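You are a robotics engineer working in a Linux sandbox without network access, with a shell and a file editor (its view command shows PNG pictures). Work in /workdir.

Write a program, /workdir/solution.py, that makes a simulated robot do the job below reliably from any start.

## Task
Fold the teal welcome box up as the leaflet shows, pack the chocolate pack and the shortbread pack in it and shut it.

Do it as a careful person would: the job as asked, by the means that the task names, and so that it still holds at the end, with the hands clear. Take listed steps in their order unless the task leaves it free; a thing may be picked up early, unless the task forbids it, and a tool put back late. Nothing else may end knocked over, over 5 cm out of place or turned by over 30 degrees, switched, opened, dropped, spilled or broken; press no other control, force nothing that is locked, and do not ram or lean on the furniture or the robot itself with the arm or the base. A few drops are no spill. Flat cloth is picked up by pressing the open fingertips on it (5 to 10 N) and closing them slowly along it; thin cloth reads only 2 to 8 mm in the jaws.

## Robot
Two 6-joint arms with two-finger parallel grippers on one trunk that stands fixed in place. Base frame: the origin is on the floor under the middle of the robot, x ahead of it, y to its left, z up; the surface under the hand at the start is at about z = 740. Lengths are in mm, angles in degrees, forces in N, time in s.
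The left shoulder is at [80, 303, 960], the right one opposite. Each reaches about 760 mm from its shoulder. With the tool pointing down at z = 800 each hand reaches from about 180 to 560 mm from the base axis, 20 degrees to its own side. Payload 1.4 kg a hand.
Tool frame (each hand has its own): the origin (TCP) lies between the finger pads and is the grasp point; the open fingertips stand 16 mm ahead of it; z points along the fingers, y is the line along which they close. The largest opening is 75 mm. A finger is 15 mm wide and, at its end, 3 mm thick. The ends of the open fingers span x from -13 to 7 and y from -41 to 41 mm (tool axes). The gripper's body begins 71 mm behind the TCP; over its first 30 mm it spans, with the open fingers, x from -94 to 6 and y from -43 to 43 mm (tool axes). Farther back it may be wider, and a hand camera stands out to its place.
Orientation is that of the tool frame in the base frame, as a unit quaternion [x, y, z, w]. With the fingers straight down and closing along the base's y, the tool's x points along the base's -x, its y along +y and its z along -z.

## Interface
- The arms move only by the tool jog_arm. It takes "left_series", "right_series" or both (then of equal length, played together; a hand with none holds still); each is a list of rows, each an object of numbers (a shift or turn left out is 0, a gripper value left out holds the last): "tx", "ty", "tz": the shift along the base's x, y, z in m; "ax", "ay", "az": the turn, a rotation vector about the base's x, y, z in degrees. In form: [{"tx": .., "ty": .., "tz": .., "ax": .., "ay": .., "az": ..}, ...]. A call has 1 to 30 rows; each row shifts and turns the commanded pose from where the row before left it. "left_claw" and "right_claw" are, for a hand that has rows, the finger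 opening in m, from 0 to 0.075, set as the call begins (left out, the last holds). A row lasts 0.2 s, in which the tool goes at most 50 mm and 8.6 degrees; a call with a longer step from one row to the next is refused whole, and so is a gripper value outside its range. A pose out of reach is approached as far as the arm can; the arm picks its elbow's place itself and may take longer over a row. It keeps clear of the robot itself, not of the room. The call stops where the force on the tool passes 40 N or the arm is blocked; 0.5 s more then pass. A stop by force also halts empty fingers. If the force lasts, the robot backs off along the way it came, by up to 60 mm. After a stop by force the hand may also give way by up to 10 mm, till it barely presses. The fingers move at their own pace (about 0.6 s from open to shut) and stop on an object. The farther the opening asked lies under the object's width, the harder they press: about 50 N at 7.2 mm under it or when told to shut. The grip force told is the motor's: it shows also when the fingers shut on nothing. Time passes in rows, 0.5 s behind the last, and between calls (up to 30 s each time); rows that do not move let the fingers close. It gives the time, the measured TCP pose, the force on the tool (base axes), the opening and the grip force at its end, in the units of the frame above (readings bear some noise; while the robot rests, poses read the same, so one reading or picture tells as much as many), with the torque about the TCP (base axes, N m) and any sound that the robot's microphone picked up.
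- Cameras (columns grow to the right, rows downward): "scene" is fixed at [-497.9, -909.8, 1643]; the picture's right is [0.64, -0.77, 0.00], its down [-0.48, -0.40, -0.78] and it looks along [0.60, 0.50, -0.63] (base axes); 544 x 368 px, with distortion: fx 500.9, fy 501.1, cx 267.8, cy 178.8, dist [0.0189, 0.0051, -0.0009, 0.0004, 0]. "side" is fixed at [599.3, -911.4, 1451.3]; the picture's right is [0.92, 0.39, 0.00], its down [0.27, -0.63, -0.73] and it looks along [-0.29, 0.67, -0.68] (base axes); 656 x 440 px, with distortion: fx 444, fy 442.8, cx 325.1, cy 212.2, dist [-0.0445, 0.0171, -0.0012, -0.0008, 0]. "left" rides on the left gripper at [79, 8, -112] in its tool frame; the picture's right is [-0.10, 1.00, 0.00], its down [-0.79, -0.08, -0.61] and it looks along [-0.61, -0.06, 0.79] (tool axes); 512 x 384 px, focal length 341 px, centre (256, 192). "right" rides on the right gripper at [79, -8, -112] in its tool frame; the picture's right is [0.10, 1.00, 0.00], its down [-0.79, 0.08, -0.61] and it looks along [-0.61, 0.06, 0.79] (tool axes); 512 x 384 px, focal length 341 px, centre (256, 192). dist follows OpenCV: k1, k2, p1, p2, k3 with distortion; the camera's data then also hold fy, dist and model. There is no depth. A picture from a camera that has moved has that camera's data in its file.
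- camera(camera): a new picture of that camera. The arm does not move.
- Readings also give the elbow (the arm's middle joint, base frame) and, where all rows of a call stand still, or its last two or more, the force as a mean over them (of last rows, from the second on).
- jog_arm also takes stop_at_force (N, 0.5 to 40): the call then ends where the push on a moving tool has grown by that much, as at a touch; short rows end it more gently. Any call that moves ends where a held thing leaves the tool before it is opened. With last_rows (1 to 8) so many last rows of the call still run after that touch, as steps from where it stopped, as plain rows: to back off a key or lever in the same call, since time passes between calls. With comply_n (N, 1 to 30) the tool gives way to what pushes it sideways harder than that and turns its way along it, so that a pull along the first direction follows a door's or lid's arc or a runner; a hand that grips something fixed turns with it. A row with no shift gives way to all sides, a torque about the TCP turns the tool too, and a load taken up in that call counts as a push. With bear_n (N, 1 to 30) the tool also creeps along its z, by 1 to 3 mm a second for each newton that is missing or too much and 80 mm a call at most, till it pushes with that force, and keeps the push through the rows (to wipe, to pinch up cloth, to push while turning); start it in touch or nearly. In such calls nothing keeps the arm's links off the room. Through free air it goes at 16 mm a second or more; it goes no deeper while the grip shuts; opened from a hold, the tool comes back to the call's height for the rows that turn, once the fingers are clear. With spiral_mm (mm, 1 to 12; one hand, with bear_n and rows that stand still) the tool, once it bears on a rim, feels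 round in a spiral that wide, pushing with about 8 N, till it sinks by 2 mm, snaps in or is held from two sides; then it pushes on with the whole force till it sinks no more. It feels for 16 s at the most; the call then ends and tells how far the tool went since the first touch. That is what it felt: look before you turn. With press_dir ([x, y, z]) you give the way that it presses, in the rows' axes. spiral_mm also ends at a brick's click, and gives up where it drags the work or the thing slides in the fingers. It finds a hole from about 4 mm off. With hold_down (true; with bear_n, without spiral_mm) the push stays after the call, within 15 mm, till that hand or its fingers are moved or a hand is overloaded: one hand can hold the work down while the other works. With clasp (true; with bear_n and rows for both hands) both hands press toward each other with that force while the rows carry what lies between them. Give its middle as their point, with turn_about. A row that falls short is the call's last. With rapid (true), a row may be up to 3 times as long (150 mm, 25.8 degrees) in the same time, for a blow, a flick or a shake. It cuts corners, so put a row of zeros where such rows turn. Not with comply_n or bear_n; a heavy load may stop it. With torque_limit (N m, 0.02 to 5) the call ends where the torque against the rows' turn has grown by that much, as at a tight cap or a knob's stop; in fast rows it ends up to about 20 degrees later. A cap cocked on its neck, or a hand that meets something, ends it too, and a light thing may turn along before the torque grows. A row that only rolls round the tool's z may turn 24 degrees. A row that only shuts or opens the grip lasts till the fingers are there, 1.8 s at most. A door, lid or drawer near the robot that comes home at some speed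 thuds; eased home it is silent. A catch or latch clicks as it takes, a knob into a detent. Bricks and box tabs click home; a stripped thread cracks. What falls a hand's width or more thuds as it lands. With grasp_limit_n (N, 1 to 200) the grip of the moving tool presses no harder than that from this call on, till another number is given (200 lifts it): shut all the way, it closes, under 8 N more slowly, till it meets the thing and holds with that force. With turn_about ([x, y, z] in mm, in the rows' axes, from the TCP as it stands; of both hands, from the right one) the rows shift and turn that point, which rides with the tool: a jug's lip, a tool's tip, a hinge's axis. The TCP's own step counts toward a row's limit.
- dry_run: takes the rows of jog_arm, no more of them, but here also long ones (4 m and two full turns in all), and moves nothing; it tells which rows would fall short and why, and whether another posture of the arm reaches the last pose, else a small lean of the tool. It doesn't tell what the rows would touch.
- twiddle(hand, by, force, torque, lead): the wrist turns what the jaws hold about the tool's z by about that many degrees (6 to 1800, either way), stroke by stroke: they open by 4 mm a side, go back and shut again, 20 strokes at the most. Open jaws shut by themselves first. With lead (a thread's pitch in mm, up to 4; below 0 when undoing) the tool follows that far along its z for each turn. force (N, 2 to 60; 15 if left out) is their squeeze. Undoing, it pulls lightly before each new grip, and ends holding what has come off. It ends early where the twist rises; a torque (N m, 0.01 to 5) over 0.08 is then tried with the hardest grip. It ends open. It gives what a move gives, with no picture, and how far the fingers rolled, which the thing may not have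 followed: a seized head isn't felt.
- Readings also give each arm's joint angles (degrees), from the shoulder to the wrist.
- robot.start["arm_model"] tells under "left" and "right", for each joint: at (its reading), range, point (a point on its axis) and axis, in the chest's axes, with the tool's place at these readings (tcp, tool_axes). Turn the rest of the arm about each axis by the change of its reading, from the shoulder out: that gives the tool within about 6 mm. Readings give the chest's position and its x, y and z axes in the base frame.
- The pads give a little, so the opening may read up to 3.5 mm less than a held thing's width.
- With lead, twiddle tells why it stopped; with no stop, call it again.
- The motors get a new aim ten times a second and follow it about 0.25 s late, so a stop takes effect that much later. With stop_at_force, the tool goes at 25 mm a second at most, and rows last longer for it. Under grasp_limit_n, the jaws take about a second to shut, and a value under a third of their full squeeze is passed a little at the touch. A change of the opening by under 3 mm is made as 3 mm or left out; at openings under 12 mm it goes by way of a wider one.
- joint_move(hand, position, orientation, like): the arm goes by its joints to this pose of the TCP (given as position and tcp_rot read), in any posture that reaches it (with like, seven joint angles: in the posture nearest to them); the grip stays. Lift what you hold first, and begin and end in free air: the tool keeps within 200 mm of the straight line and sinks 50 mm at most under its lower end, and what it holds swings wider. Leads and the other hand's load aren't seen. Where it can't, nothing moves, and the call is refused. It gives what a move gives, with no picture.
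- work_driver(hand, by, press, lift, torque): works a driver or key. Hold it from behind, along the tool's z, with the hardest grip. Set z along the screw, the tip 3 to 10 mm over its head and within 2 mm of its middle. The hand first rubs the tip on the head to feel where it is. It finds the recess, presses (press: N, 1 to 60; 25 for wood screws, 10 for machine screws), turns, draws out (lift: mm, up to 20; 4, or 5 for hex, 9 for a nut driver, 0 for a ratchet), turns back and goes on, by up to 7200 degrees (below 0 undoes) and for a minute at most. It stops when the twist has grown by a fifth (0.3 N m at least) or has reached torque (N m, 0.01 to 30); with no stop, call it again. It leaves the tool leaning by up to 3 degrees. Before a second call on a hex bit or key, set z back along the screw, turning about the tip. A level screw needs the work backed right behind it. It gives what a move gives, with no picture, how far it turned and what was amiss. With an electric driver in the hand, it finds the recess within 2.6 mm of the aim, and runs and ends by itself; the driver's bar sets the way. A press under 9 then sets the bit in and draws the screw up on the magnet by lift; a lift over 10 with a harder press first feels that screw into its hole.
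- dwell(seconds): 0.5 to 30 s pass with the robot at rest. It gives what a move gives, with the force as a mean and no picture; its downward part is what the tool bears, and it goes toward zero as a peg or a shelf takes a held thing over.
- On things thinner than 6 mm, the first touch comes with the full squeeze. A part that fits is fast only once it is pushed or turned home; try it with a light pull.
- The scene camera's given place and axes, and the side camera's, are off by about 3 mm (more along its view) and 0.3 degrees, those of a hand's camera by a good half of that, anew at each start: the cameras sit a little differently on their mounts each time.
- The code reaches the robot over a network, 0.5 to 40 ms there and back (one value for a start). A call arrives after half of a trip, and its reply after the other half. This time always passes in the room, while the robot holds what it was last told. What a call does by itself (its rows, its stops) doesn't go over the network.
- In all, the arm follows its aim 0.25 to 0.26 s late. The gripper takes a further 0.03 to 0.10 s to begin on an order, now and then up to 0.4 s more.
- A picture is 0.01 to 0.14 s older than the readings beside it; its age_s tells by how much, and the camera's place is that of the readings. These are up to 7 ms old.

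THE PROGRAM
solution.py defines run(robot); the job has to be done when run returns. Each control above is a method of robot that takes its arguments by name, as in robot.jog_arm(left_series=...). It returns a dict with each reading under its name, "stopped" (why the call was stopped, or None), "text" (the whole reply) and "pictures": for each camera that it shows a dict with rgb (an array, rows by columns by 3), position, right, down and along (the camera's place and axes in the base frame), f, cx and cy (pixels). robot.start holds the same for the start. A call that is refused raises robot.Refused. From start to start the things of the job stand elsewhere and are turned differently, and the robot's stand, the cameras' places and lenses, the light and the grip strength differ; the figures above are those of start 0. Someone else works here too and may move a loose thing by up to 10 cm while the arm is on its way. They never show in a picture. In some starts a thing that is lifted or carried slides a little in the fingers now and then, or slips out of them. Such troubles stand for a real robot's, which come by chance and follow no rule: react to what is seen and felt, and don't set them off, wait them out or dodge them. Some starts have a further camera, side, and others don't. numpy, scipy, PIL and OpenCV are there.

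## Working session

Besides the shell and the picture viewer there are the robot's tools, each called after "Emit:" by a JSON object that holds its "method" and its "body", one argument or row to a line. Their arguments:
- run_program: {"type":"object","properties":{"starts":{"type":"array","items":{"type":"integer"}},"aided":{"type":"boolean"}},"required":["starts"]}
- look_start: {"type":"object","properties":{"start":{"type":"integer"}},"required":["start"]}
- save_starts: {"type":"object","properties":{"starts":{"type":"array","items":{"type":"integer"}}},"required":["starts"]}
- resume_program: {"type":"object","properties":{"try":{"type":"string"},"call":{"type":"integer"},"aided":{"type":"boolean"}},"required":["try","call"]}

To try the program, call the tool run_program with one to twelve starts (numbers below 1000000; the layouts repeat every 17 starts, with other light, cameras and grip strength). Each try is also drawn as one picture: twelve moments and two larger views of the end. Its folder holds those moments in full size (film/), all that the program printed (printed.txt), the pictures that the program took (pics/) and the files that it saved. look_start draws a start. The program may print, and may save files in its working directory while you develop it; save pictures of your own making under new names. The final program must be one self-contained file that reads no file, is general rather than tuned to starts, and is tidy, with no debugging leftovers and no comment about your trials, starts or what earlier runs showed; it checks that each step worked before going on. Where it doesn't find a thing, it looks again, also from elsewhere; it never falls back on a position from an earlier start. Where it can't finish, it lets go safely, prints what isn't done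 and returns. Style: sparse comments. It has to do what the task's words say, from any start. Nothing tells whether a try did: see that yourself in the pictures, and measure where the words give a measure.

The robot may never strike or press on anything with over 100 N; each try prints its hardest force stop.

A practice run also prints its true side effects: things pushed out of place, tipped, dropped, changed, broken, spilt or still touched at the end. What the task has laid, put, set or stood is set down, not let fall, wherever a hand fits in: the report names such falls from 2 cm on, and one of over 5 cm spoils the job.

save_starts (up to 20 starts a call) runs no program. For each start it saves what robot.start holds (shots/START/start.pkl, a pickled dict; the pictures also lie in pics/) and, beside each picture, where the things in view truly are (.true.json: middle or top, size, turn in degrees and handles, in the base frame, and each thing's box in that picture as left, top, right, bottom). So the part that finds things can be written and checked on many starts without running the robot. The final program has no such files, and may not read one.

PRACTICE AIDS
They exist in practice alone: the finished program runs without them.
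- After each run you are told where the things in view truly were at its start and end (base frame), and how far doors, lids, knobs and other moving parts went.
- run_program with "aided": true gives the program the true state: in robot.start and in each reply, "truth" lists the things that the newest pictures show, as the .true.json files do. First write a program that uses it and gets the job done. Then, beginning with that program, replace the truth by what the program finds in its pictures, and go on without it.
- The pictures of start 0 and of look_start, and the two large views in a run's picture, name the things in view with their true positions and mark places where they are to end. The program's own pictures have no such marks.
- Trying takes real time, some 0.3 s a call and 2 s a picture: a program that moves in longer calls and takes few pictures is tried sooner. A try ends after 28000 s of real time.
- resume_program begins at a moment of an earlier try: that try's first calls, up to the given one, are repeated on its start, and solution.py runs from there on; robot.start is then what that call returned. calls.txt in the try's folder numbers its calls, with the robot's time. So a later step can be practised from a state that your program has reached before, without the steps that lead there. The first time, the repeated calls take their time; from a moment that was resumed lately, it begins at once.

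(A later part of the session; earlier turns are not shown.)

```bash
cd /workdir/dev; cat plan.py job.py main.py
```

```text
from table import *
from functools import lru_cache
from scipy.spatial import ConvexHull, cKDTree

# ---------------------------------------------------------------- room to move


def surface(corners, step):
    points = [corners]
    for a, b, c in corners[ConvexHull(corners).simplices]:
        n = int(max(np.linalg.norm(b - a), np.linalg.norm(c - a), np.linalg.norm(c - b)) / step) + 1
        i, j = np.indices((n + 1, n + 1)).reshape(2, -1)
        points.append(a + (np.outer(i, b - a) + np.outer(j, c - a))[i + j <= n] / n)
    points = np.vstack(points)
    return points[np.unique(np.round(points / step), axis=0, return_index=True)[1]]


@lru_cache(None)
def hand_cloud(width):
    return np.vstack([surface(piece, 6 if k in (0, 4) else 14) for k, piece in enumerate(hand_pieces(width))])


PANEL_CLOUDS = []
for _k in range(len(NAMES)):
    _cells = np.argwhere(BLANK[::5 * FINE, ::5 * FINE] == _k)[:, ::-1] * 5.0 - [160, 210]
    PANEL_CLOUDS.append(np.vstack([np.c_[_cells, np.zeros(len(_cells))], EDGE_POINT[EDGE_PANEL == _k]]))


def box_cloud(place, angles):
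    return np.vstack([c @ R.T + t for c, R, t in zip(PANEL_CLOUDS, *panel_frames(place, angles))])


def box_distance(points, corners):
    return np.linalg.norm(np.maximum(np.maximum(corners.min(0) - points, points - corners.max(0)), 0), axis=1).min()


MAST = cuboid((-60, -50, 0), (45, 50, 1500))
NOTHING = np.array([[3000, 0, 1000.0]])


class Space:
    """What one hand has to keep clear of."""

    def __init__(self, arm, other, postures, things, brushed, fixtures):
        """postures: the joint angles and openings that the other arm has or will have."""
        self.arm = arm
        poses = [(*real_fk(other.hand, q, other.cal), width) for q, width in postures]
        self.other_hand = cKDTree(np.vstack([hand_cloud(round(width)) @ R.T + p for p, R, width in poses]))
        self.other_arm = cKDTree(np.vstack([arm_spine(other.hand, q) for q, _ in postures]))
        self.things, self.brushed, self.fixtures = cKDTree(things), cKDTree(brushed), cKDTree(fixtures)

    def guarded(self, q, width):
        """Distance of a commanded pose from where the robot's own guard would hold it back."""
        p, R = fk(self.arm.hand, q)
        local = hand_cloud(round(width))
        return min(box_distance(local[local[:, 0] < 8] @ R.T + p, PLATFORM) - 43,
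                   box_distance(local[local[:, 0] >= 8] @ R.T + p, PLATFORM) - 29)

    def rate(self, poses):
        """How well the hand fits into these poses (position, axes, opening, push): 1 is roomy, under 0 it does not."""
        solved = [self.arm.solve(*pose[:2]) for pose in poses]
        marks = [min(margin for _, margin in solved) / RAD - 6]
        if marks[0] < 0 or max(np.abs(a[0] - b[0]).max() for a in solved for b in solved) > 3.3:
            return -1.0
        work = rest = guard = np.inf
        for (p, R, width, push), (q, _) in zip(poses, solved):
            local = hand_cloud(round(width))
            cloud = local @ R.T + p
            upper = cloud[local[:, 2] < -20]
            work = min(work, self.things.query(cloud, distance_upper_bound=20)[0].min(),
                       self.brushed.query(upper, distance_upper_bound=20)[0].min(), upper[:, 2].min() - TABLE)
            rest = min(rest, self.gaps(q, width)[1])
            lead = self.arm.strain(q, push)
            guard = min(guard, self.guarded(q, width), self.guarded(q + lead, width))
            marks.append(min((q + lead - Q_LO).min(), (Q_HI - q - lead).min()) / RAD - 3)
        self.marks = np.array([min(marks) / 16, (work - 4) / 14, (rest - 10) / 25, (guard - 8) / 20])
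        return min(self.marks.min(), 1)

    def gaps(self, q, width):
        """Distances to the work and the table, and to the robot and the furniture."""
        p, R = real_fk(self.arm.hand, q, self.arm.cal)
        cloud, spine = hand_cloud(round(width)) @ R.T + p, arm_spine(self.arm.hand, q)

        def near(tree, points, bound=70):
            return min(tree.query(points, distance_upper_bound=bound)[0].min(), bound)
        work = min(near(self.things, cloud), cloud[:, 2].min() - TABLE)
        rest = min(near(self.other_hand, cloud), near(self.other_arm, cloud, 112) - 42, near(self.other_hand, spine, 112) - 42,
                   near(self.other_arm, spine, 154) - 84, near(self.fixtures, cloud), near(self.fixtures, spine, 112) - 42,
                   box_distance(cloud, PLATFORM) - 12, self.guarded(q, width) + 15, box_distance(cloud, MAST), box_distance(spine, MAST) - 42)
        return work, rest


def joint_line(hand, a, b, step=40.0, turn=7.0):
    reach = np.linalg.norm(jacobian(hand, (a + b) / 2) @ (b - a) * [1, 1, 1, 0, 0, 0])
    n = int(np.ceil(max(reach / step, np.abs(b - a).max() / RAD / turn, 1)))
    return [a + (b - a) * (k + 1) / n for k in range(n)]


def frame(z, y):
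    """Tool axes with the fingers along z and closing as nearly along y as can be."""
    z = unit(z)
    y = unit(y - z * (z @ y))
    return np.c_[np.cross(y, z), y, z]


def heading(degrees):
    return np.array([np.cos(degrees * RAD), np.sin(degrees * RAD), 0])


def leaning(toward, lean, spin):
    """Tool axes: fingers down with the camera on the side spin, then tipped by lean so that they point toward a heading."""
    return rot(np.cross(heading(toward), UP) * lean * RAD) @ rz((spin - 180) * RAD) @ DOWN
from plan import *


class Cell(Rig):
    """The robot with what it knows of the table."""

    def __init__(self, robot):
        super().__init__(robot)
        self.packs, self.fixtures, self.rim, self.holder = {}, NOTHING, None, None
        self.squeezes = self.pressings = 0
        self.belief, self.creased = Belief(self.arms, self.packs), set()
        self.random = np.random.default_rng(0)

    def spot(self, x, y, z=0.0):
        """A point of the box's frame (z over the table) in the room."""
        place = self.belief.place
        return rz(place[2]) @ [x, y, z] + [place[0], place[1], TABLE]

    def way(self, x, y, z=0.0):
        return rz(self.belief.place[2]) @ [x, y, z]

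    def in_box(self, p):
        return (p - self.spot(0, 0)) @ rz(self.belief.place[2])

    def space(self, hand, skip=None, postures=None):
        """The room for a hand. Work on the panels in skip leaves these out, and lets the fingertips brush what they hang on."""
        frames = [panel_frame(self.belief.state, name) for name in NAMES]
        clouds = {name: cloud @ R.T + t for name, cloud, (R, t) in zip(NAMES, PANEL_CLOUDS, frames)}
        brushed = clouds.pop(PANELS[skip[0]][0], NOTHING) if skip else NOTHING
        things = np.vstack([cloud for name, cloud in clouds.items() if name not in (skip or ())] +
                           [surface(pack.corners(), 6) for pack in self.packs.values()] + [NOTHING])
        other = self.arms[OTHER[hand]]
        return Space(self.arms[hand], other, postures or [(other.q, other.width)],
                     things if skip is None else things[things[:, 2] > TABLE + 8], brushed, self.fixtures)

    def beside(self, move):
        """The room for the other hand during a move."""
        arm = self.arms[move.hand]
        return self.space(OTHER[move.hand], (), [(arm.solve(*pose[:2])[0], pose[2]) for pose in move.outline(True)])

    def choose(self, moves, skip):
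        """The moves that fit while the other hand is parked, best first. A move has a hand, an outline of poses and a cost."""
        spaces = {hand: self.space(hand, skip, [(ik(OTHER[hand], *HOME[OTHER[hand]])[0], 75)]) for hand in SIGN}
        for move in moves:
            move.fit = spaces[move.hand].rate(move.outline())
        return sorted((move for move in moves if move.fit > 0), key=lambda move: move.cost - move.fit)

    def route(self, hand, goal, width, space=None, room=25.0):
        """Joint rows from here to the goal angles that keep clear of everything, or None."""
        arm, space = self.arms[hand], space or self.space(hand)
        start = arm.aim if arm.synced else arm.q
        first_width = max(width, arm.width)
        ends = np.array([space.gaps(start, first_width), space.gaps(goal, width)])

        def raised(q, by):
            p, R = fk(hand, q)
            inward = unit([60 - p[0], 300 * SIGN[hand] - p[1], 0])
            for lean, back in ((0, 0), (10, 0), (20, 0), (20, 40), (30, 80)):
                up, margin = ik(hand, p + by * UP + back * inward, rot(np.cross(UP, inward) * lean * RAD) @ R)
                if margin > 0.05:
                    return up
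            return q

        def clear(rows, slack):
            tips = np.array([fk(hand, q)[0] for q in [start] + rows])
            gone = np.cumsum(np.linalg.norm(np.diff(tips, axis=0), axis=1))
            for q, s in zip(rows, gone):
                need = np.minimum(room, (ends + 0.25 * np.maximum([[s - slack], [gone[-1] - s - slack]], 0)).min(0) - 3)
                if (np.array(space.gaps(q, first_width if s < 120 else width)) < need).any():
                    return False
            return True
        home = ik(hand, *HOME[hand])[0]
        detours = [(0, 0, []), (0, 60, []), (60, 0, []), (60, 60, []), (120, 120, []), (200, 200, []),
                   (60, 60, [home]), (140, 140, [home]), (220, 220, [home])]
        for slack, (first, last, via) in [(0, detour) for detour in detours] + [(70, detour) for detour in detours[3:]]:
            stops = [start] + ([raised(start, first)] if first else []) + via + ([raised(goal, last)] if last else []) + [goal]
            if clear([q for a, b in zip(stops, stops[1:]) for q in joint_line(hand, a, b, 20, 5)], slack):
                return [q for a, b in zip(stops, stops[1:]) for q in joint_line(hand, a, b)]
        return None

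    def travel(self, hand, p, R, width=None, room=25.0):
        arm = self.arms[hand]
        if not arm.synced:
            self.sync(arm)
        goal, margin = arm.solve(p, R)
        rows = self.route(hand, goal, arm.width if width is None else width, room=room) if margin > 0.02 else None
        if rows is None:
            raise Trouble(f'the {hand} hand has no free way to {np.round(p)}')
        self.run_rows(hand, rows, width)

    def run_rows(self, hand, rows, width=None):
        arm = self.arms[hand]
        rows = rows[:-1] + [rows[-1] + 0.3 * (([arm.aim] + rows)[-2] - rows[-1]), rows[-1]]
        moved = rows[-1] - ([arm.aim] * 3 + rows)[-4]
        if self.play({hand: [arm.command(q) for q in rows]}, None if width is None else {hand: width}):
            arm.learn(moved * (moved * arm.push > 0) * (np.abs(arm.push) == 1))

    def picture(self, name):
        return self.robot.camera(camera=name)['pictures'][name]

    def look(self, name, *sweep):
        return self.belief.update(name, self.picture(name), *sweep)[1]

    def worth(self, hand, q):
        """How much a picture from these joint angles would tell."""
        belief, arm = self.belief, self.arms[hand]
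        blank = dict(rgb=np.zeros((384, 512, 3), np.uint8), f=340.6, cx=256, cy=192)
        kept, arm.q = arm.q, q
        view = belief.view(hand, blank)
        A = belief.sensitivity(hand, blank)
        arm.q = kept
        uv, _, J, _ = visible_edges(view, belief.place, belief.angles)
        J = J[view.inside(uv, 100, 15)]
        H = J.T @ J
        noise = np.diag(np.r_[np.full(3, 0.6), np.full(3, 0.12 * RAD), np.zeros(len(H) - 6)] ** 2)
        H = H @ np.linalg.inv(np.eye(len(H)) + noise @ H)
        return np.linalg.slogdet(np.eye(len(H)) + A @ belief.P @ A.T @ H)[1] * min(1, len(J) / 60)

    def vantage(self, hand, centre, spread, distances, worth, sight=(-0.42, 0, 0.9), tries=24):
        """Take the hand's camera to the best of some places from which it sees a point."""
        arm, space = self.arms[hand], self.space(hand)
        if not arm.synced:
            self.sync(arm)
        unsure = np.sqrt(np.trace(self.belief.P[self.belief.SLOT[hand], self.belief.SLOT[hand]][3:6, 3:6])) > 4 * RAD
        options = []
        for _ in range(800):
            aim = centre + np.r_[self.random.uniform(-spread, spread, 2), 0]
            ahead = bearing(hand, aim)
            R = leaning(ahead + self.random.uniform(-90, 90), self.random.uniform(-10, 40), ahead + 180 + self.random.uniform(-95, 95))
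            way = R @ unit(sight)
            p = aim - way * self.random.uniform(*distances) - R @ arm.mount[0]
            q, margin = ik(hand, p, R)
            if margin > 0.15 and way[2] < -0.5 and abs(p[1]) < 540 and min(space.gaps(q, 75)) > (60 if unsure else 35):
                options.append((worth(q, way) - 0.7 * np.abs(q - arm.q).max(), len(options), q))
                if len(options) == tries:
                    break
        for _, _, q in sorted(options, reverse=True)[:6]:
            rows = self.route(hand, q, 75, space, 45 if unsure else 25)
            if rows:
                self.run_rows(hand, rows, 75)
                return True
        return False

    def survey(self, hand, at=None, spread=110.0, sweep=()):
        """Look at the box from where the hand's camera learns most about it; give the share of its edges that was found."""
        return (self.vantage(hand, self.spot(0, 30) if at is None else at, spread, (210, 360), lambda q, way: self.worth(hand, q))
                and self.look(hand, *sweep))

    def peer(self, hand, at, distance, sight=(-0.42, 0, 0.9)):
        """A steep view of a point on the table, or None."""
        if self.vantage(hand, np.r_[at[:2], TABLE], 8, (distance, distance + 70), lambda q, way: -20 * way[2], sight):
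            return self.belief.view(hand, self.picture(hand))
        return None

    def locate(self, hand):
        for tries in range(7):
            self.belief.loosen(5, 2, 2 * tries)
            if self.survey(hand) > max(0.86 - 0.05 * tries, SURE):
                return
            if tries in (3, 5):
                self.look('scene')
        raise Trouble('the box is not to be seen where it was')

    def check(self, hand, name, spread=10.0):
        """See where a crease has come to rest."""
        self.belief.expect(name, self.belief.angle(name), spread)
        self.belief.loosen(6, 2)
        k, scores = NAMES.index(name), np.zeros(len(SWEEP))
        for tries in range(5):
            R, t = (part[k] for part in panel_frames(self.belief.place, self.belief.angles))
            seen = self.survey(hand, (R @ OUTLINES[k].mean(0) + t) * [1, 1, 0] + TABLE * UP, 45 + 15 * tries, (name, scores)) > SURE
            lead = scores.max() - scores[np.abs(SWEEP - SWEEP[scores.argmax()]) > 12].max()
            if seen and lead > 16 - 4 * tries and self.belief.doubt(name) < 2 + tries:
                return self.belief.angle(name)
            self.belief.expect(name, self.belief.angle(name), spread)
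            if not seen:
                self.belief.loosen(creases=6)
        raise Trouble(f'the {name} is not to be seen')

    def review(self, hand, names, shapes):
        """See which of some sets of angles these creases are nearest to; the first one takes the most room."""
        belief, rows = self.belief, [CREASES.index(name) for name in names]
        states, merits = [shaped(belief.state, dict(zip(names, shape))) for shape in shapes], np.zeros(len(shapes))
        R, t = panel_frame(states[0], names[0])
        found = np.array(shapes, float)
        for _ in range(3):
            belief.assume(states[0])
            if self.vantage(hand, R @ OUTLINES[NAMES.index(names[0])].mean(0) + t, 50, (270, 380), lambda q, way: self.worth(hand, q)):
                picture = self.picture(hand)
                for k, shape in enumerate(shapes):
                    for name, angle in zip(names, shape):
                        belief.expect(name, angle, 7)
                    fit = belief.match(hand, picture, np.zeros(len(NAMES), bool))[1]
                    merits[k] += fit.merit
                    if fit.share > SURE:
                        found[k] = shape + fit.y[9:][rows] / RAD
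                self.note('review', None, merits, found[merits.argmax()])
            if np.diff(np.sort(merits))[-1] > 80:
                break
        for name, angle in zip(names, found[merits.argmax()]):
            belief.expect(name, angle, 8)

    def park(self, hand):
        if np.linalg.norm(self.arms[hand].pose()[0] - HOME[hand][0]) > 40:
            self.travel(hand, *HOME[hand])


def bearing(hand, p):
    return np.degrees(np.arctan2(p[1] - 300 * SIGN[hand], p[0] - 60))


OTHER = {'left': 'right', 'right': 'left'}
HOME = {h: (np.array([290, 400 * s, 990.0]), leaning(20 * s, 15, 180 + 20 * s)) for h, s in SIGN.items()}
from packs import *

# ---------------------------------------------------------------- the job

EARS = ['front ear+', 'front ear-', 'back ear+', 'back ear-']


class Job(Packer):
    def explore(self):
        """Find the leaflet and the blank, calibrate both arms on the blank, and find the table's rim and the packs."""
        fixed = [name for name in ('scene', 'side') if name in self.robot.start['pictures']]
        views = [self.belief.view(name, self.robot.start['pictures'][name]) for name in fixed]
        for tries in range(4):
            self.belief = Belief(self.arms, self.packs)
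            for hand, sign in SIGN.items():
                if tries:
                    self.travel(hand, np.array([290, (380 - 90 * tries + 60) * sign, 1050]), leaning(0, 10, 180 - 25 * sign), 75)
                    views.append(self.belief.view(hand, self.picture(hand)))
                else:
                    self.park(hand)
            views += [self.belief.view(name, self.picture(name)) for name in fixed]
            leaflet, match = find_leaflet(views)
            self.fixtures = surface(leaflet_corners(leaflet if match > 0.25 else np.array([520, -150, 0.0])), 12)
            self.belief.place[:], share = find_blank(views)
            self.note('found', None, leaflet, round(match, 2), self.belief.place, round(share, 2))
            if share > 0.45 and all(self.calibrate(hand) for hand in SIGN):
                break
            views = views[-len(fixed):]
        else:
            raise Trouble('the blank is not to be seen')
        self.look('scene')
        views = [self.peer('right', (300, -120), 340, OVERVIEW)]
        self.park('right')
        views += [self.peer('left', at, 340, OVERVIEW) for at in ((290, 130), (400, 400), (560, 130))]
        views = [view for view in views if view]
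        self.rim = find_rim(views)
        if self.rim is None:
            raise Trouble('the table is not to be seen')
        self.note('rim', None, self.rim)
        for name in PACKS:
            if self.sight_pack(name, views) < 0.8:
                self.spot_pack(name)

    def calibrate(self, hand):
        self.park(OTHER[hand])
        seen = 0
        for tries in range(12):
            seen += self.survey(hand) > SURE
            if seen == 6:
                return True
            if tries > seen + 1:
                self.belief.loosen(8, 3)
                self.look('scene')
        return False

    def keeps(self, name, least, slack):
        """Whether a crease has taken enough of a set; once it has, some springing back is let pass."""
        if self.belief.angle(name) >= least:
            self.creased.add(name)
        return self.belief.angle(name) >= least - slack * (name in self.creased)

    def next_step(self):
        """What the box needs next: where it should stand for that, the work, and the panel that is worked on."""
        angle = self.belief.angle
        if not self.locked():
            if self.bend() > 160 or angle('front') > 25 and self.bend() > 45:
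                return (385, 0, 200), self.roll_front, 'front'
            for name, x in (('side-', 368), ('side+', 428)):
                if not self.keeps(name, 74, 14):
                    return (x, -30, 180), lambda: self.crease(name, 140, 32), name
            for name in EARS:
                if not self.keeps(name, 72, 10):
                    return (395, -20, 180), lambda: self.fold_ear(name), name
            if self.bend() < 22:
                return (395, -20, 180), lambda: self.pry('top', self.bend()), 'top'
            return (395, -20, 180), self.raise_front, 'front'
        if self.swing() > 162:
            return (None, self.press_lid, 'back') if self.swing() < 175 else None
        if self.squeezes > 3:
            return None, self.seat_front, 'front'
        if angle('lid') > 25:
            return (400, 10, 190), self.reopen, 'back'
        if angle('flap') < 44:
            if self.swing() > 12 or angle('flap') > 30:
                return (400, 10, 180), self.lift_lid, 'back'
            return (None, self.seat_front, 'front') if self.squeezes else ((400, 10, 180), self.raise_back, 'back')
        for name, place in (('wing+', (420, 20, 187)), ('wing-', (400, 30, 162))):
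            if angle(name) < 48:
                return (place, lambda: self.fold_wing(name), name) if self.swing() > 15 else (None, self.lift_lid, 'back')
        for name in ('wing-', 'wing+'):
            if not self.keeps(name, 84, 5):
                return ((400, 10, 175), lambda: self.press_over(name, 150, 34), name) if self.swing() < 9 else (None, self.lay_lid, 'back')
        if self.swing() < 15:
            return (400, 10, 180), self.lift_lid, 'back'
        if self.squeezes:
            return None, self.seat_front, 'front'
        for name in sorted(PACKS, key=lambda name: name in self.loose()):
            if not self.stowed(name):
                return (400, 10, 180), lambda: self.stow(name), None
        return (400, 10, 190), self.close, 'back'

    def back_off(self, hand, rise):
        """Let go, and draw the fingers back along themselves, or else as nearly so as there is room."""
        arm, space = self.arms[hand], self.space(hand)
        if arm.width > 0.8:
            self.grip(hand, arm.width + 28)
        p, R = arm.pose()
        least = min(space.gaps(arm.q, arm.width)[1] - 3, 15)
        for back, up in ((90, rise), (60, rise + 20), (35, rise + 45), (0, 60), (20, 20)):
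            q, margin = arm.solve(p - back * R[:, 2] + up * UP, R)
            if margin > 0.03 and space.gaps(q, arm.width)[1] > least:
                return self.go(hand, p - back * R[:, 2] + up * UP, R, 10)

    def withdraw(self):
        """Take the hands clear, that one last which holds the box down."""
        for hand in sorted(SIGN, key=lambda hand: hand == self.holder):
            arm = self.arms[hand]
            for tries in range(4):
                try:
                    self.sync(arm)
                    if tries or self.space(hand).gaps(arm.q, arm.width)[0] < 60:
                        self.back_off(hand, 40 * bool(tries))
                    self.park(hand)
                    break
                except (Trouble, self.robot.Refused) as trouble:
                    self.note('withdraw', None, trouble)

    def recover(self, name):
        self.withdraw()
        self.belief.loosen(10, 4, 4)
        if name == 'front' or self.locked() and self.swing() < 160:
            self.review_front('left')
        if name == 'back':
            self.review_lid('right')
        elif name and name != 'front':
            self.check('left' if name in FRONT + EARS[:2] else 'right', name, 20)
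        else:
            self.locate('left')

    def finish(self, until=lambda: False):
        troubles, name, done = 0, False, {}
        for _ in range(90):
            try:
                if name is not False:
                    self.recover(name)
                name = None
                if not self.locked():
                    self.clear_table()
                step = self.next_step()
                if step is None or until():
                    return
                place, work, panel = step
                done[panel] = done.get(panel, 0) + 1
                if done[panel] > REPEATS:
                    return self.note('LOOP', None, panel)
                if place:
                    self.bring(*place)
                name = panel
                work()
                name = False
                save(self, self.robot.n)
            except (Trouble, self.robot.Refused) as trouble:
                self.note('TROUBLE', None, trouble)
                troubles += 1
                if troubles > TROUBLES:
                    raise
        raise Trouble('the work takes too many steps')


TROUBLES, REPEATS = 12, 16
```

```bash
cd /workdir/dev; sed -n 1,270p folds.py
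```

```text
from job import *

# ---------------------------------------------------------------- moves

LENGTH = {'side': 49.2, 'front': 49.2, 'inner': 48.1, 'top': 54.8, 'flap': 40.8, 'wing': 40.8, 'front ear': 60.7, 'back ear': 56.7}
PLACES = {'side': (0, -35, 35), 'inner': (0, -15, 15), 'top': (0, -15, 15), 'flap': (0, -40, 40), 'wing': (222, 205, 240)}

FRONT = ['front', 'top', 'inner']


def kind(name):
    return name.strip('+-')


def carried_by(name):
    return [n for n, moved in zip(NAMES, MOVED_BY[:, CREASES.index(name)]) if moved]


def sets_to(angle):
    """Where a crease comes to rest after it has been held at an angle."""
    return max(0.65 * (angle - 11), 0)


def lowest_corner(R, ys):
    corners = np.array([(x, y, 16.0) for x in (-5, 6) for y in ys])
    return corners[(corners @ R[2]).argmin()]


def give(cell, hand, pose, push):
    """How far the arm yields to a push."""
    q = ik(hand, *pose)[0]
    return np.linalg.norm(jacobian(hand, q)[:3] @ cell.arms[hand].strain(q, push / 10)) * 10


def wrapped(angle, period=2 * np.pi):
    return (angle + period / 2) % period - period / 2


class Hold:
    """Shut fingers pressing on a point; given a path of points, they take what they press on along it."""
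    within = np.inf

    def __init__(self, cell, force, hand, path, turn, lean, spin):
        self.hand, self.push, self.options = hand, -force * UP, (hand, turn, lean, spin)
        ahead = bearing(hand, np.mean(path, 0))
        self.R = leaning(ahead + turn, lean, ahead + spin)
        self.tip = lowest_corner(self.R, (-3, 3))
        self.path = np.array(path) - self.R @ self.tip
        self.p = self.path[0]
        self.cost = give(cell, hand, (self.p, self.R), self.push) / 300

    def outline(self):
        return [(p, self.R, 0, self.push) for p in self.path[::4]] + [(self.p + 60 * UP, self.R, 0, 0 * UP)]

    def stance(self):
        return [(self.p, self.R)]


class Crease:
    """A panel's crease in the room, at one place along it."""

    def __init__(self, state, name, shift):
        parent, at, axis, _ = PANELS[name]
        R, t = panel_frame(state, parent)
        self.length = LENGTH.get(kind(name))
        self.origin = R @ [*np.add(at, np.abs(axis) * shift), 0] + t
        self.axis, self.normal = R @ [*axis, 0], R[:, 2]
        self.out = np.cross(self.normal, self.axis)

    def along(self, angle):
        return self.out * np.cos(angle * RAD) + self.normal * np.sin(angle * RAD)


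class Pinch(Crease):
    """One fingertip stands on the lying card behind a crease, while the other takes the panel's edge up and over."""
    push = -20 * UP

    def __init__(self, cell, name, rest, back, top, hand, flip, lean, shift):
        super().__init__(cell.belief.state, name, shift)
        self.hand, self.flip, self.rest, self.back, self.top = hand, flip, rest, back, top
        self.options = (hand, flip, lean, shift, top, round(back))
        self.reach = self.length * np.cos(rest * RAD)
        self.rise = self.length * np.sin(self.rest * RAD) + 25
        self.wide = 75 if rest > 50 else self.reach + back + 3
        self.R = frame(-UP + np.tan(lean * RAD) * self.axis, -flip * self.out)
        self.corner, self.hug = lowest_corner(self.R, [0])[0], self.push - 5 * self.out
        self.foot = self.origin - back * self.out + HALF * UP
        self.cost = (abs(shift - PLACES[kind(name)][0]) / 1000 + abs(lean) / 200 - top / 60 +
                     give(cell, hand, self.pose(top, 50), self.push) / 350)

    def tip(self, width, outer=False):
        return np.array([self.corner, self.flip * (-width / 2 if outer else width / 2 + 3), 16])

    def tips(self, arm):
        p, R = arm.pose()
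        return np.array([self.tip(arm.width, outer) for outer in (False, True)]) @ R.T + p

    def step_to(self, arm):
        self.foot = self.foot + self.out * ((self.tips(arm)[0] - self.foot) @ self.out)

    def pose(self, roll, width, height=0.0):
        R = rot(self.axis * roll * RAD) @ self.R
        return self.foot + height * UP - R @ self.tip(width), R

    def edgewise(self, roll, width, gap, height):
        """The outer fingertip on the table at the panel's edge."""
        R = rot(self.axis * roll * RAD) @ self.R
        return self.origin + (self.reach + gap) * self.out + (height - HALF) * UP - R @ self.tip(width, True), R

    def holding(self, angle):
        """The roll and the opening at which the outer finger holds the panel at an angle."""
        roll = np.clip(angle - 80, 0, self.top)
        tilt = (angle - roll) * RAD
        if tilt < np.pi / 2:
            return roll, self.back * np.cos(roll * RAD) + self.length * np.cos(tilt) - 3
        return roll, (self.back * np.sin(angle * RAD) + HALF * (1 + np.cos(angle * RAD))) / np.sin(tilt) - 3

    def outline(self):
        return [(*self.pose(roll, width, height), width, self.push * (height == 0))
                for roll, width, height in ((0, self.wide, self.rise), (-3, self.wide, 0), (self.top, self.wide, 0),
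                                            (self.top, self.wide - 15 if self.rest < 50 else 12, 0))]


class Grip:
    """A panel held by its faces and taken through shapes of the box. A stage is a shape (degrees by crease, or a place),
    a lift in N that leads the hand on the way there, and the seconds for which the shape is held."""
    opening, thickness, squeeze = 30, 3.0, 0

    def __init__(self, cell, name, hand, flip, lean, shift, radius, stages, cost, held=None):
        self.name, self.hand, self.stages, self.cost, self.options = name, hand, stages, cost, (hand, flip, lean, shift, stages[1][0])
        if name == 'front':
            self.opening, self.thickness, self.squeeze = 36, 9.7, 3
        at, axis = (np.array([*part, 0.0]) for part in PANELS[name][1:3])
        out = np.cross(UP, axis)
        self.R = frame(-out * np.cos(lean * RAD) + axis * np.sin(lean * RAD), flip * UP)
        self.tip = np.array([6.0 if self.R[:, 0] @ out < 0 else -5.0, 0, 16])
        self.p = at + np.abs(axis) * shift + radius * out + (self.thickness / 2 - HALF) * UP - self.R @ self.tip
        self.states, self.held = [cell.belief.state], held or len(stages)
        for shape, _, _ in stages:
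            self.states.append(shaped(self.states[-1], shape))
        del self.states[0]

    def pose(self, state, back=0.0):
        R, t = panel_frame(state, self.name)
        return R @ (self.p - back * self.R[:, 2]) + t, R @ self.R

    def steps(self, k, degrees=6.0):
        a, b = self.states[k - 1:k + 1]
        far = np.linalg.norm(self.pose(a)[0] - self.pose(b)[0]) / 2.5
        return np.linspace(a, b, int(max(np.abs(b - a)[2:].max() / RAD, far) / degrees) + 2)[1:]

    def approach(self):
        return [self.pose(self.states[0], back) for back in (45, 0)]

    def outline(self, shared=False):
        states = [state for k in range(1, self.held if shared else len(self.states)) for state in self.steps(k, 36)]
        return [(*pose, self.opening, 0 * UP) for pose in self.approach()] + [(*self.pose(state), 3, 0 * UP) for state in states] + [
            (*self.pose(self.states[-1], 45), 30, 0 * UP)] * (not shared or self.held == len(self.states))


class Prop(Grip):
    """A grip on the finished front wall that keeps the tray down: by a push near the wall, and by the wall's lean beyond it."""

    def __init__(self, cell, flip, lean, shift):
        super().__init__(cell, 'front', 'left', flip, lean, shift, 24, [({}, 0, 0)] * 2, abs(lean) / 200 + abs(shift) / 500)
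        self.bearing = (*self.pose(shaped(self.states[0], {'front': 94})), -8 * UP)

    def stance(self):
        return [self.pose(self.states[0])]


class Scoop(Grip, Crease):
    """A grip on a panel that lies low: one finger goes behind its edge, and it rights itself between the closing fingers."""
    opening = 66

    def __init__(self, cell, name, rest, hand, flip, lean, shift, stages, cost, held=None):
        Crease.__init__(self, shaped(cell.belief.state, stages[0][0]), name, shift)
        self.rest, self.low = rest, stages[0][0][name]
        room = self.edge(rest)[2] - TABLE - 3 * self.along(self.low + 90)[2] - 1
        self.depth = min(room / max(self.along(self.low)[2], 0.1), 0.42 * self.length, 18)
        self.gap = np.clip(room - self.depth, 8, 15)
        super().__init__(cell, name, hand, flip, lean, shift, self.length - self.depth, stages, cost, held)

    def edge(self, angle):
        return self.origin + self.along(angle) * self.length - self.along(angle + 90) * HALF

    def behind(self, angle, width, depth, gap=0.0):
        R = self.pose(self.states[0])[1]
        return self.edge(angle) - depth * self.along(self.low) + (width / 2 - gap) * self.along(self.low + 90) - R @ self.tip, R

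    def approach(self):
        return [self.behind(self.rest, self.opening, depth, self.gap) for depth in (-25, -4, self.depth + 1)]


# ---------------------------------------------------------------- folding


class Folder(Cell):
    def wait(self, seconds):
        self.take(self.robot.dwell(seconds=seconds))

    def presses(self, hand, paths, force, leans=(20, 40), skip=()):
        return self.choose([Hold(self, force, hand, path, turn, lean, spin) for path in paths
                            for turn in (-60, -30, 0, 30, 60) for lean in leans for spin in (90, 180, 270)], skip)

    def weights(self, hand, spots, force):
        """Ways to hold the card down at one of these spots."""
        return self.presses(hand, [[self.spot(x, y, 2 * HALF)] for x, y in spots], force)

    def match(self, moves, skip, holds=None, room=20):
        """The best move, the hold of the other hand that goes with it, and how well they fit."""
        moves = self.choose(moves(), skip)[:14]
        if not moves or holds is None:
            return (moves[0], None, moves[0].fit) if moves else (None, None, 0.0)
        holds, best, merit = holds(), (None, None, 0.0), -np.inf
        for move in moves:
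            space = self.beside(move)
            for hold in holds:
                if min(move.fit, hold.fit) - move.cost - hold.cost > merit:
                    fit = min(move.fit, hold.fit, *((space.gaps(space.arm.solve(*pose)[0], 0)[1] - room) / 25 for pose in hold.stance()))
                    if fit > 0 and fit - move.cost - hold.cost > merit:
                        best, merit = (move, hold, fit), fit - move.cost - hold.cost
        return best

    def plan(self, purpose, moves, skip, holds=None, room=20):
        """Choose a move and set the other hand to its hold, or out of the way. The box is moved where nothing fits."""
        move, hold, fit = self.match(moves, skip, holds, room)
        if move is None:
            here, fits = self.belief.place.copy(), []
            places = self.places(here)[1:25]
            for place in places:
                self.belief.place[:] = place
                fits.append(self.match(moves, skip, holds, room)[2])
                if fits[-1] > 0.3:
                    break
            self.belief.place[:] = here
            self.note('arranged', None, np.round(fits, 2))
            if any(fits):
                self.shift(places[np.argmax(fits)])
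                move, hold, fit = self.match(moves, skip, holds, room)
        if move is None:
            raise Trouble(f'no hand can {purpose}')
        self.note(purpose, None, move.options, hold and hold.options, round(fit, 2))
        self.park(move.hand if hold else OTHER[move.hand])
        if hold:
            self.hold(hold)
        return move, hold

    def places(self, wish):
        """Places to which the box can be slid, those nearest to the wish first."""
        here = self.belief.place
        local = box_cloud(np.zeros(3), self.belief.angles)[::3]
        things = cKDTree(np.vstack([self.fixtures] + [surface(pack.corners(), 6) for pack in self.loose().values()]))

        def gap(place):
            return min(things.query(local @ rz(place[2]).T + [*place[:2], 0], distance_upper_bound=30)[0].min(), 30)
        steps = [np.array([x, y, turn]) for x in range(-60, 61, 20) for y in range(-60, 61, 30) for turn in range(-30, 31, 10)]
        places, least = [], min(gap(here) - 6, 6)
        for step in sorted(steps, key=lambda step: np.linalg.norm(step / [20, 30, 10])):
            way = np.r_[wish[:2] - here[:2], wrapped(wish[2] - here[2])] + step * [1, 1, RAD]
            base = OUTLINES[0] @ rz((here + way)[2]).T
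            if (here + way)[0] + base[:, 0].min() > self.rim[0] - 5 and gap(here + way) > 12 and all(gap(here + way * t) > least for t in (0.2, 0.4, 0.6, 0.8)):
                places.append(here + way)
                if len(places) == 25:
                    break
        return places

    def loose(self):
        """The packs that are not in the box."""
        return {name: pack for name, pack in self.packs.items() if np.abs(self.in_box(pack.centre)[:2]).max() > 80}
```

```bash
cd /workdir/dev; sed -n 271,520p folds.py; cat ears.py lid.py
```

```text
    def bring(self, x, y, yaw):
        """Slide the box as near to a place as there is room."""
        for _ in range(4):
            places = self.places(np.array([x, y, yaw * RAD]))
            if not places:
                raise Trouble('there is no room for the box')
            if (np.abs(places[0] - self.belief.place) < [9, 18, 5 * RAD]).all() or not self.shift(places[0]):
                return

    def shift(self, place):
        """Slide the box toward a place, by a wall that stands or else under both hands; tell whether there was a way."""
        walls = [name for name in ('side+', 'side-') if self.belief.angle(name) > 65]
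        goals = [self.belief.place + share * (place - self.belief.place) for share in (1, 0.5, 0.25)]
        flat = max(self.belief.angle(name) for name in FRONT + ['back', 'flap']) < 12
        return any(self.tow(walls, goal, 0.25) or flat and self.drag(goal) for goal in goals) or any(self.tow(walls, goal, 0) for goal in goals)

    def tow(self, walls, place, least):
        def grips():
            return [grip for grip in self.choose([
                Grip(self, name, hand, flip, lean, shift, 25, [({}, 0, 0), ({'place': place}, 0, 0)], abs(lean) / 200 + abs(shift) / 300)
                for name in walls for hand in SIGN for flip in (1, -1) for lean in range(-45, 46, 15) for shift in (-30, 0, 30)], NAMES) if grip.fit > least]
        if not grips():
            return False
        self.locate(self.work('move the box', grips, NAMES))
        return True

    def drag(self, place):
        """The fingertips press far apart, and that one harder which has the longer way."""
        places = np.linspace(self.belief.place, place, 9)
        paths = {y: np.array([rz(at[2]) @ [0, y, 0] + [*at[:2], TABLE + 2 * HALF] for at in places]) for y in (-160, -106, -50, 106, 200, 303)}
        ways = {y: np.linalg.norm(path[-1] - path[0]) + 1 for y, path in paths.items()}
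        holds = {hand: [] for hand in SIGN}
        for y, path in paths.items():
            hand = 'left' if y < 0 else 'right'
            for hold in self.presses(hand, [path], 5 + 6 * ways[y] / max(ways.values()), (10, 25, 40))[:5]:
                hold.cost -= abs(y) / 400
                holds[hand].append(hold)
        for pair in sorted(((a, b) for a in holds['left'] for b in holds['right']), key=lambda pair: sum(hold.cost - hold.fit for hold in pair)):
            postures = [[self.arms[hold.hand].solve(p, hold.R)[0] for p in hold.path[::4]] for hold in pair]
            if all(self.space('left', (), [(b, 0)]).gaps(a, 0)[1] > 25 for a, b in zip(*postures)):
                self.note('drag', None, [(hold.options, self.in_box(hold.p)[1].round(), round(hold.push[2]), round(hold.fit, 2)) for hold in pair])
                self.park('right')
                self.slide(pair)
                self.belief.place[:] = place
                self.belief.loosen(6, 3)
                self.park('right')
                self.locate('left')
                return True
        return False

    def slide(self, holds):
        """Press on something and take it along the holds' paths."""
        for hold in holds:
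            self.hold(hold)
        starts = [self.arms[hold.hand].pose()[0] for hold in holds]
        ways = [hold.path[-1] - hold.p for hold in holds]
        forces = {hold.hand: hold.push - 0.35 * hold.push[2] * way / (np.linalg.norm(way) + 5) for hold, way in zip(holds, ways)}
        steps = np.linspace(0, 8, int(np.abs(ways).max() / 10) + 3)
        self.follow({hold.hand: [(np.array([np.interp(t, range(9), part) for part in hold.path.T]), hold.R) for t in steps] for hold in holds}, force=forces)
        extra = np.zeros((len(holds), 3))
        for _ in range(4):
            short = (np.add(starts, ways) - [self.arms[hold.hand].pose()[0] for hold in holds]) * [1, 1, 0]
            self.note(' short', None, *short[:, :2])
            if np.abs(short).max() < 4:
                break
            extra += np.clip(short, -20, 20)
            self.follow({hold.hand: [(hold.path[-1] + more, hold.R)] * 2 for hold, more in zip(holds, extra)}, force=forces)
        for hold in holds:
            hold.p = np.r_[self.arms[hold.hand].pose()[0][:2], hold.p[2]]
        self.follow({hold.hand: [(hold.p, hold.R, hold.push)] * 2 for hold in holds})
        for hold in holds:
            self.unhold(hold)

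    def hold(self, hold):
        hand = self.holder = hold.hand
        if isinstance(hold, Prop):
            if not self.seize(hold):
                self.release(hold, hold.states[0])
                raise Trouble(f'the {hold.name} was missed')
            return self.follow({hand: [hold.bearing]}, rest=2)
        self.travel(hand, hold.p + 30 * UP, hold.R, 0)
        self.land(hand, hold.p, hold.R, hold.tip, within=hold.within)
        self.bear(hold)

    def bear(self, hold):
        self.follow({hold.hand: [(hold.p - UP, hold.R, share * hold.push) for share in (0.25, 0.5, 0.75, 1)]}, point=hold.tip)

    def unhold(self, hold):
        if isinstance(hold, Prop):
            self.follow({hold.hand: hold.stance() * 2})
            return self.release(hold, hold.states[0])
        self.follow({hold.hand: [(hold.p, hold.R, share * hold.push) for share in (0.6, 0.3, 0)] +
                     [(hold.p + height * UP, hold.R) for height in (10, 25, 45, 60)]}, point=hold.tip)

    def pinch_for(self, name, rest, back, tops):
        def pinches():
            options = [Pinch(self, name, rest, back, top, hand, flip, lean, shift) for hand in SIGN for flip in (1, -1)
                       for top in tops for lean in (-35, -25, -12, 12, 25, 35) for shift in PLACES[kind(name)]]
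            return [pinch for pinch in options if (pinch.foot + (pinch.wide if rest < 50 else 0) * pinch.out)[0] > self.rim[0] + 4]
        return self.plan(f'bend the {name}', pinches, carried_by(name))[0]

    def stand(self, pinch, rolls, width, claw=None, share=1.0, rest=0):
        """Roll and open the hand about its standing fingertip."""
        self.follow({pinch.hand: [pinch.pose(roll, width, -1) for roll in rolls]}, claw and {pinch.hand: claw},
                    {pinch.hand: share * pinch.push}, rest, pinch.tip(width))

    def anchor(self, pinch):
        hand, width = pinch.hand, pinch.wide
        self.travel(hand, *pinch.outline()[0][:3])
        self.land(hand, *pinch.pose(2, width), pinch.tip(width), care=np.outer(pinch.out, pinch.out))
        self.stand(pinch, [2], width, share=0.5)
        self.stand(pinch, [2], width)
        if self.arms[hand].force[2] < 19:
            pinch.push = pinch.push * min(21 / max(self.arms[hand].force[2], 1), 1.35)
            self.stand(pinch, [2], width)

    def leave(self, pinch, roll, width):
        hand, now = pinch.hand, self.arms[pinch.hand].width
        for w in ramp(now, width, 14):
            self.stand(pinch, [roll], w, w, 0.6)
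        self.stand(pinch, [roll], width, share=0.25)
        self.follow({hand: [pinch.pose(roll * (1 - k / 8), width, 12 * k) for k in range(1, 7)]})

    def nip(self, pinch):
        """Stand the outer fingertip on the table at the panel's edge, and roll till the inner one bears and the jaws bite."""
        hand, arm, claw, roll = pinch.hand, self.arms[pinch.hand], pinch.wide, -5.0

        def bear(load=1.0):
            point = pinch.tip(claw, True) + min(arm.grip / 10, 1) * (pinch.tip(claw) - pinch.tip(claw, True))
            self.follow({hand: [pinch.edgewise(roll, claw, 2, -1)] * 2}, {hand: claw}, {hand: load * pinch.hug}, 0, point)
            self.note(f' bear {roll:.1f}', pinch)
            return pinch.tips(arm).mean(0) @ pinch.out
        self.travel(hand, *pinch.edgewise(roll, claw, 4, pinch.rise), claw)
        self.land(hand, *pinch.edgewise(roll, claw, 4, 0), pinch.tip(claw, True), care=np.outer(pinch.out, pinch.out))
        before = [bear(load) for load in (0.4, 0.75, 1)][-1]
        while roll < 7 and claw > pinch.reach - 4 and arm.grip < 11:
            claw -= 3.1
            after = bear()
            if after > before and arm.grip < 11:
                roll, claw = roll + 0.8, claw + 3.1 * (arm.grip < 2)
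                after = bear()
            before = after
        return claw, roll

    def pry(self, name, rest):
        """Pinch a lying panel between its edge and its crease, and roll it up till it keeps a bend."""
        pinch = self.pinch_for(name, max(rest, 0), 10, (24, 32, 40, 48))
        hand, arm = pinch.hand, self.arms[pinch.hand]
        claw, roll = self.nip(pinch)
        pinch.step_to(arm)
        with suppress(Slip):
            for ahead in range(16, pinch.top + 1, 4):
                if arm.grip < 1:
                    break
                self.follow({hand: [pinch.pose(step, arm.width, -1) for step in ramp(roll, ahead, 2.5)]},
                            force={hand: pinch.hug}, rest=0, point=pinch.tip(arm.width))
                roll = ahead
                self.note(f' roll {roll:.0f}', pinch)
                if arm.grip < 7.5 and (pinch.origin - pinch.tips(arm)[0]) @ pinch.out > 3:
                    claw -= 3.1
                    self.grip(hand, claw, 1)
                    self.note(' closed', pinch)
        self.wait(7 if arm.grip > 1 else 0.5)
        self.note(' held', pinch)
        pinch.step_to(arm)
        self.leave(pinch, roll, pinch.wide + 3)
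        self.belief.expect(name, sets_to(pinch.rest + roll), 10)
        return self.check(hand, name)

    def seize(self, grip):
        hand, (first, *others) = grip.hand, grip.approach()
        self.travel(hand, *first, grip.opening)
        for pose, step in zip(others, (7, 4)):
            self.go(hand, *pose, step)
        if isinstance(grip, Scoop):
            width = min(grip.depth * np.tan((grip.low - grip.rest) * RAD) + 18, 56) if grip.rest < grip.low else 30
            self.follow({hand: [grip.behind(grip.rest, width, grip.depth + 1, 3)]}, {hand: width})
            self.follow({hand: [grip.behind(a, 3, grip.depth + 2) for a in np.linspace(grip.rest, grip.low, 3)]}, {hand: 0}, rest=2)
        else:
            self.grip(hand, grip.squeeze, 2)
        self.note('shut', hand, self.arms[hand].grip)
        self.squeezes += grip.name == 'front'
        return 0.4 * grip.thickness < self.arms[hand].width < grip.thickness + 2.5

    def release(self, grip, state):
        self.grip(grip.hand, self.arms[grip.hand].width + 28)
        self.go(grip.hand, *grip.pose(state, 45), 12)

    def work(self, purpose, grips, skip, holds=None):
        """Carry out the best of the grips, with the other hand in one of the holds."""
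        grip, hold = self.plan(purpose, grips, skip, holds)
        hand, state = grip.hand, grip.states[0]
        for k, (shape, lift, seconds) in list(enumerate(grip.stages))[1:] if self.seize(grip) else ():
            if k == grip.held:
                self.unhold(hold)
                self.park(hold.hand)
                hold = None
            lead = next(iter(shape)) if lift else 'base'
            self.follow({hand: [(*grip.pose(state), lift * panel_frame(state, lead)[0][:, 2]) for state in grip.steps(k)]})
            state = grip.states[k]
            self.note(f'stage {k}', hand)
            if seconds:
                self.wait(seconds)
        self.release(grip, state)
        if hold:
            self.unhold(hold)
        if state is not grip.states[0]:
            self.belief.assume(state)
        return hand

    def turn_up(self, name):
        """Take a side by its faces and hold it over till the crease has set."""
        rest = self.belief.angle(name)
        hand = self.work(f'take hold of the {name}', lambda: [
            Scoop(self, name, rest, hand, flip, lean, shift, [({name: low}, 0, 0), ({name: high}, 0, 9), ({name: sets_to(high) + 4}, 0, 0)],
                  0.03 * bool(shift) + abs(lean) / 200 + (low - high) / 60)
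            for hand in SIGN for flip in (1, -1) for low in (65, 72, 80) for high in (110, 120, 130, 140)
            for lean in range(-45, 46, 15) for shift in PLACES[kind(name)]], carried_by(name))
        return self.check(hand, name)

    def press_over(self, name, goal, back):
        """Close the fingers on a standing panel till it lies over at an angle, and hold it there till the crease has set."""
        rest = self.belief.angle(name)
        pinch = self.pinch_for(name, rest, back, (24, 30, 36))
        self.anchor(pinch)
        arm, claw, roll = self.arms[pinch.hand], pinch.wide, 2
        for angle in np.r_[rest, np.linspace(90, goal + 8, 7)]:
            before, (roll, width) = roll, pinch.holding(angle)
            claw = min(width, claw - 3.1)
            self.stand(pinch, ramp(before, roll, 3), claw)
            self.grip(pinch.hand, claw, 1)
            if angle > goal - 5:
                self.note(f' over {angle:.0f}', pinch)
            if angle > goal - 15 and arm.grip > 3:
                break
        self.wait(10)
        self.leave(pinch, roll, 70)
        self.belief.expect(name, sets_to(goal), 10)
        return self.check(pinch.hand, name)

    def crease(self, name, goal, back):
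        """The next step in working a panel up from the table and over toward the goal angle."""
        angle = self.belief.angle(name)
        if angle < 22:
            self.pry(name, angle)
        elif angle < 48:
            self.turn_up(name)
        else:
            self.press_over(name, goal, back)
from folds import *


class Ears(Folder):
    def twists(self, name, hand, shift, radii, leans):
        """Grips from the upper end of a panel's crease, which turn it over by the wrist."""
        low, down = self.belief.angle(name), -np.sign(Crease(self.belief.state, name, 0).axis[2])
        return [Grip(self, name, hand, flip, down * (90 - lean), shift, radii[flip * down > 0],
                     [({}, 0, 0), ({name: high}, 0, 8), ({name: sets_to(high) + 3}, 0, 0)], abs(lean) / 200 + (142 - high) / 40)
                for flip in (1, -1) for high in (142, 132, 115, 95, 75, 60) for lean in leans if sets_to(high) > low + 4]

    def fold_ear(self, name):
        hand = 'left' if 'front' in name else 'right'
        spots = [(x, y) for x in (-40, 40) for y in (-106, -50, 50, 106, 190)]
        self.work(f'turn the {name}', lambda: self.twists(name, hand, 117 if '+' in name else -117, {True: 37, False: 26}, range(-30, 46, 15)),
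                  carried_by('side' + name[-1]), lambda: self.weights(OTHER[hand], spots, 10))
        return self.check(hand, name)
from front import *

LID = carried_by('back')


class Lay:
    """Shut fingertips that push the open lid down onto the table."""
    hand = 'right'

    def __init__(self, cell, turn, lean):
        self.state, self.options, ahead = cell.belief.state, (turn, lean), cell.belief.place[2] / RAD + 180
        self.angles = {name: cell.belief.angle(name) for name in ('back', 'lid')}
        self.R = leaning(ahead + turn, lean, ahead + 180)
        self.cost = abs(lean - 10) / 100 + abs(turn) / 300

    def pose(self, share, gap=0.0, force=0.0):
        R, t = panel_frame(shaped(self.state, {name: share * angle for name, angle in self.angles.items()}), 'lid')
        return R @ [0, 205, HALF + gap] + t - self.R @ lowest_corner(self.R, (-3, 3)), self.R, -force * UP

    def outline(self, shared=False):
        return [(*self.pose(*stage)[:2], 0, 0 * UP) for stage in ((1, 35), (0, 0), (0, 80))]


class Lid(Front):
    def swing(self):
        """The lid's angle from the table behind the box."""
        return self.belief.angle('back') + self.belief.angle('lid')

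    def steadying(self):
        return self.choose([Prop(self, flip, lean, shift) for flip in (1, -1) for lean in range(-45, 46, 15) for shift in (-30, 0, 30)], FRONT)

    def raise_back(self):
        """Roll the tray over its back edge, so that the table folds the back wall up against it."""
        grip, _ = self.plan('roll the tray over', lambda: [
            Grip(self, 'front', 'right', flip, lean, shift, 22, [({}, 0, 0), ({'roll': high}, 0, 0), ({'roll': 0, 'back': sets_to(high)}, 0, 0)],
                 abs(lean) / 200 + abs(shift) / 500 - high / 40)
            for flip in (1, -1) for lean in range(-45, 46, 15) for shift in (0, -25, 25) for high in (60, 70, 80, 88)], FRONT)
        hand, (p, R) = grip.hand, grip.pose(grip.states[0])
        if self.seize(grip):
            self.follow({hand: [(*grip.pose(state), -5 * UP) for state in grip.steps(1, 1.5)]}, point=(self.spot(0, 81.5) - p) @ R)
            self.note('roll', hand, np.degrees(rotvec(self.arms[hand].pose()[1] @ R.T)))
            self.wait(9)
            self.follow({hand: [grip.pose(state) for state in grip.steps(2)]})
            self.squeezes += 2
            self.belief.assume(grip.states[-1])
            self.belief.expect('lid', self.belief.angle('lid'), 3)
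        self.release(grip, grip.states[0])
        return self.check(hand, 'back')

    def lift_lid(self):
        """Carry the back wall upright by the lid's flap, and fold the flap in if it is not yet."""
        def grips():
            rest = self.belief.angle('flap')
            ends = [[({'back': back, 'flap': high}, 0, 8), ({'back': 40, 'flap': sets_to(high) + 3}, 0, 0)] for back, high in ((35, 110), (25, 110), (25, 95))]
            return [Scoop(self, 'flap', rest, 'right', flip, lean, shift,
                          [({'flap': low}, 0, 0), ({'back': 50, 'flap': flat}, 0, 0), ({'back': top}, 0, 8), ({'back': 50}, 0, 0)] + end,
                          abs(lean) / 200 + (low - 2 * top - sum(end[0][0].values())) / 60 + abs(shift) / 1000 - flat / 300)
                    for flip in (1, -1) for lean in range(-45, 46, 15) for shift in (0, -25, 25) for flat in {0, min(round(rest), 20)}
                    for low in (max(rest, 20), max(rest + 12, 40)) for top in (90, 80) for end in ends]
        hand = self.work('take hold of the flap', grips, ['flap'] if self.swing() > 12 else LID[::-1], self.steadying)
        self.check(hand, 'back')
        return self.check(hand, 'flap')

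    def fold_wing(self, name):
        hand = self.work(f'turn the {name}', lambda: [
            Scoop(self, name, self.belief.angle(name), 'right', flip, lean, shift,
                  [({name: low}, 0, 0), ({name: high}, 0, 9), ({name: sets_to(high) + 4}, 0, 0)], abs(lean) / 200 + (low - high) / 60 + abs(shift - 222) / 200)
            for flip in (1, -1) for low in (50, 60) for high in (98, 110, 125) for lean in range(-75, 76, 15) for shift in (222, 245)],
            [name], self.steadying)
        self.check(hand, 'back')
        return self.check(hand, name)

    def lay_lid(self):
        """Lay the lid back on the table, where its wings can be creased hard."""
        lay, hold = self.plan('lay the lid down', lambda: [Lay(self, turn, lean) for turn in (-45, 0, 45) for lean in (0, 10, 20, 30)],
                              LID, self.steadying)
        self.travel(lay.hand, *lay.pose(1, 35)[:2], 0)
        self.follow({lay.hand: [lay.pose(1, 10)] + [lay.pose(share) for share in np.linspace(1, 0, 12)] + [lay.pose(0, 0, 4)]})
        self.wait(10)
        self.follow({lay.hand: [lay.pose(0, gap) for gap in (0, 10, 30, 60, 80)]})
        self.unhold(hold)
        self.belief.expect('lid', 0, 2)
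        self.belief.expect('back', 0, 3)
        return self.check(lay.hand, 'back')
```

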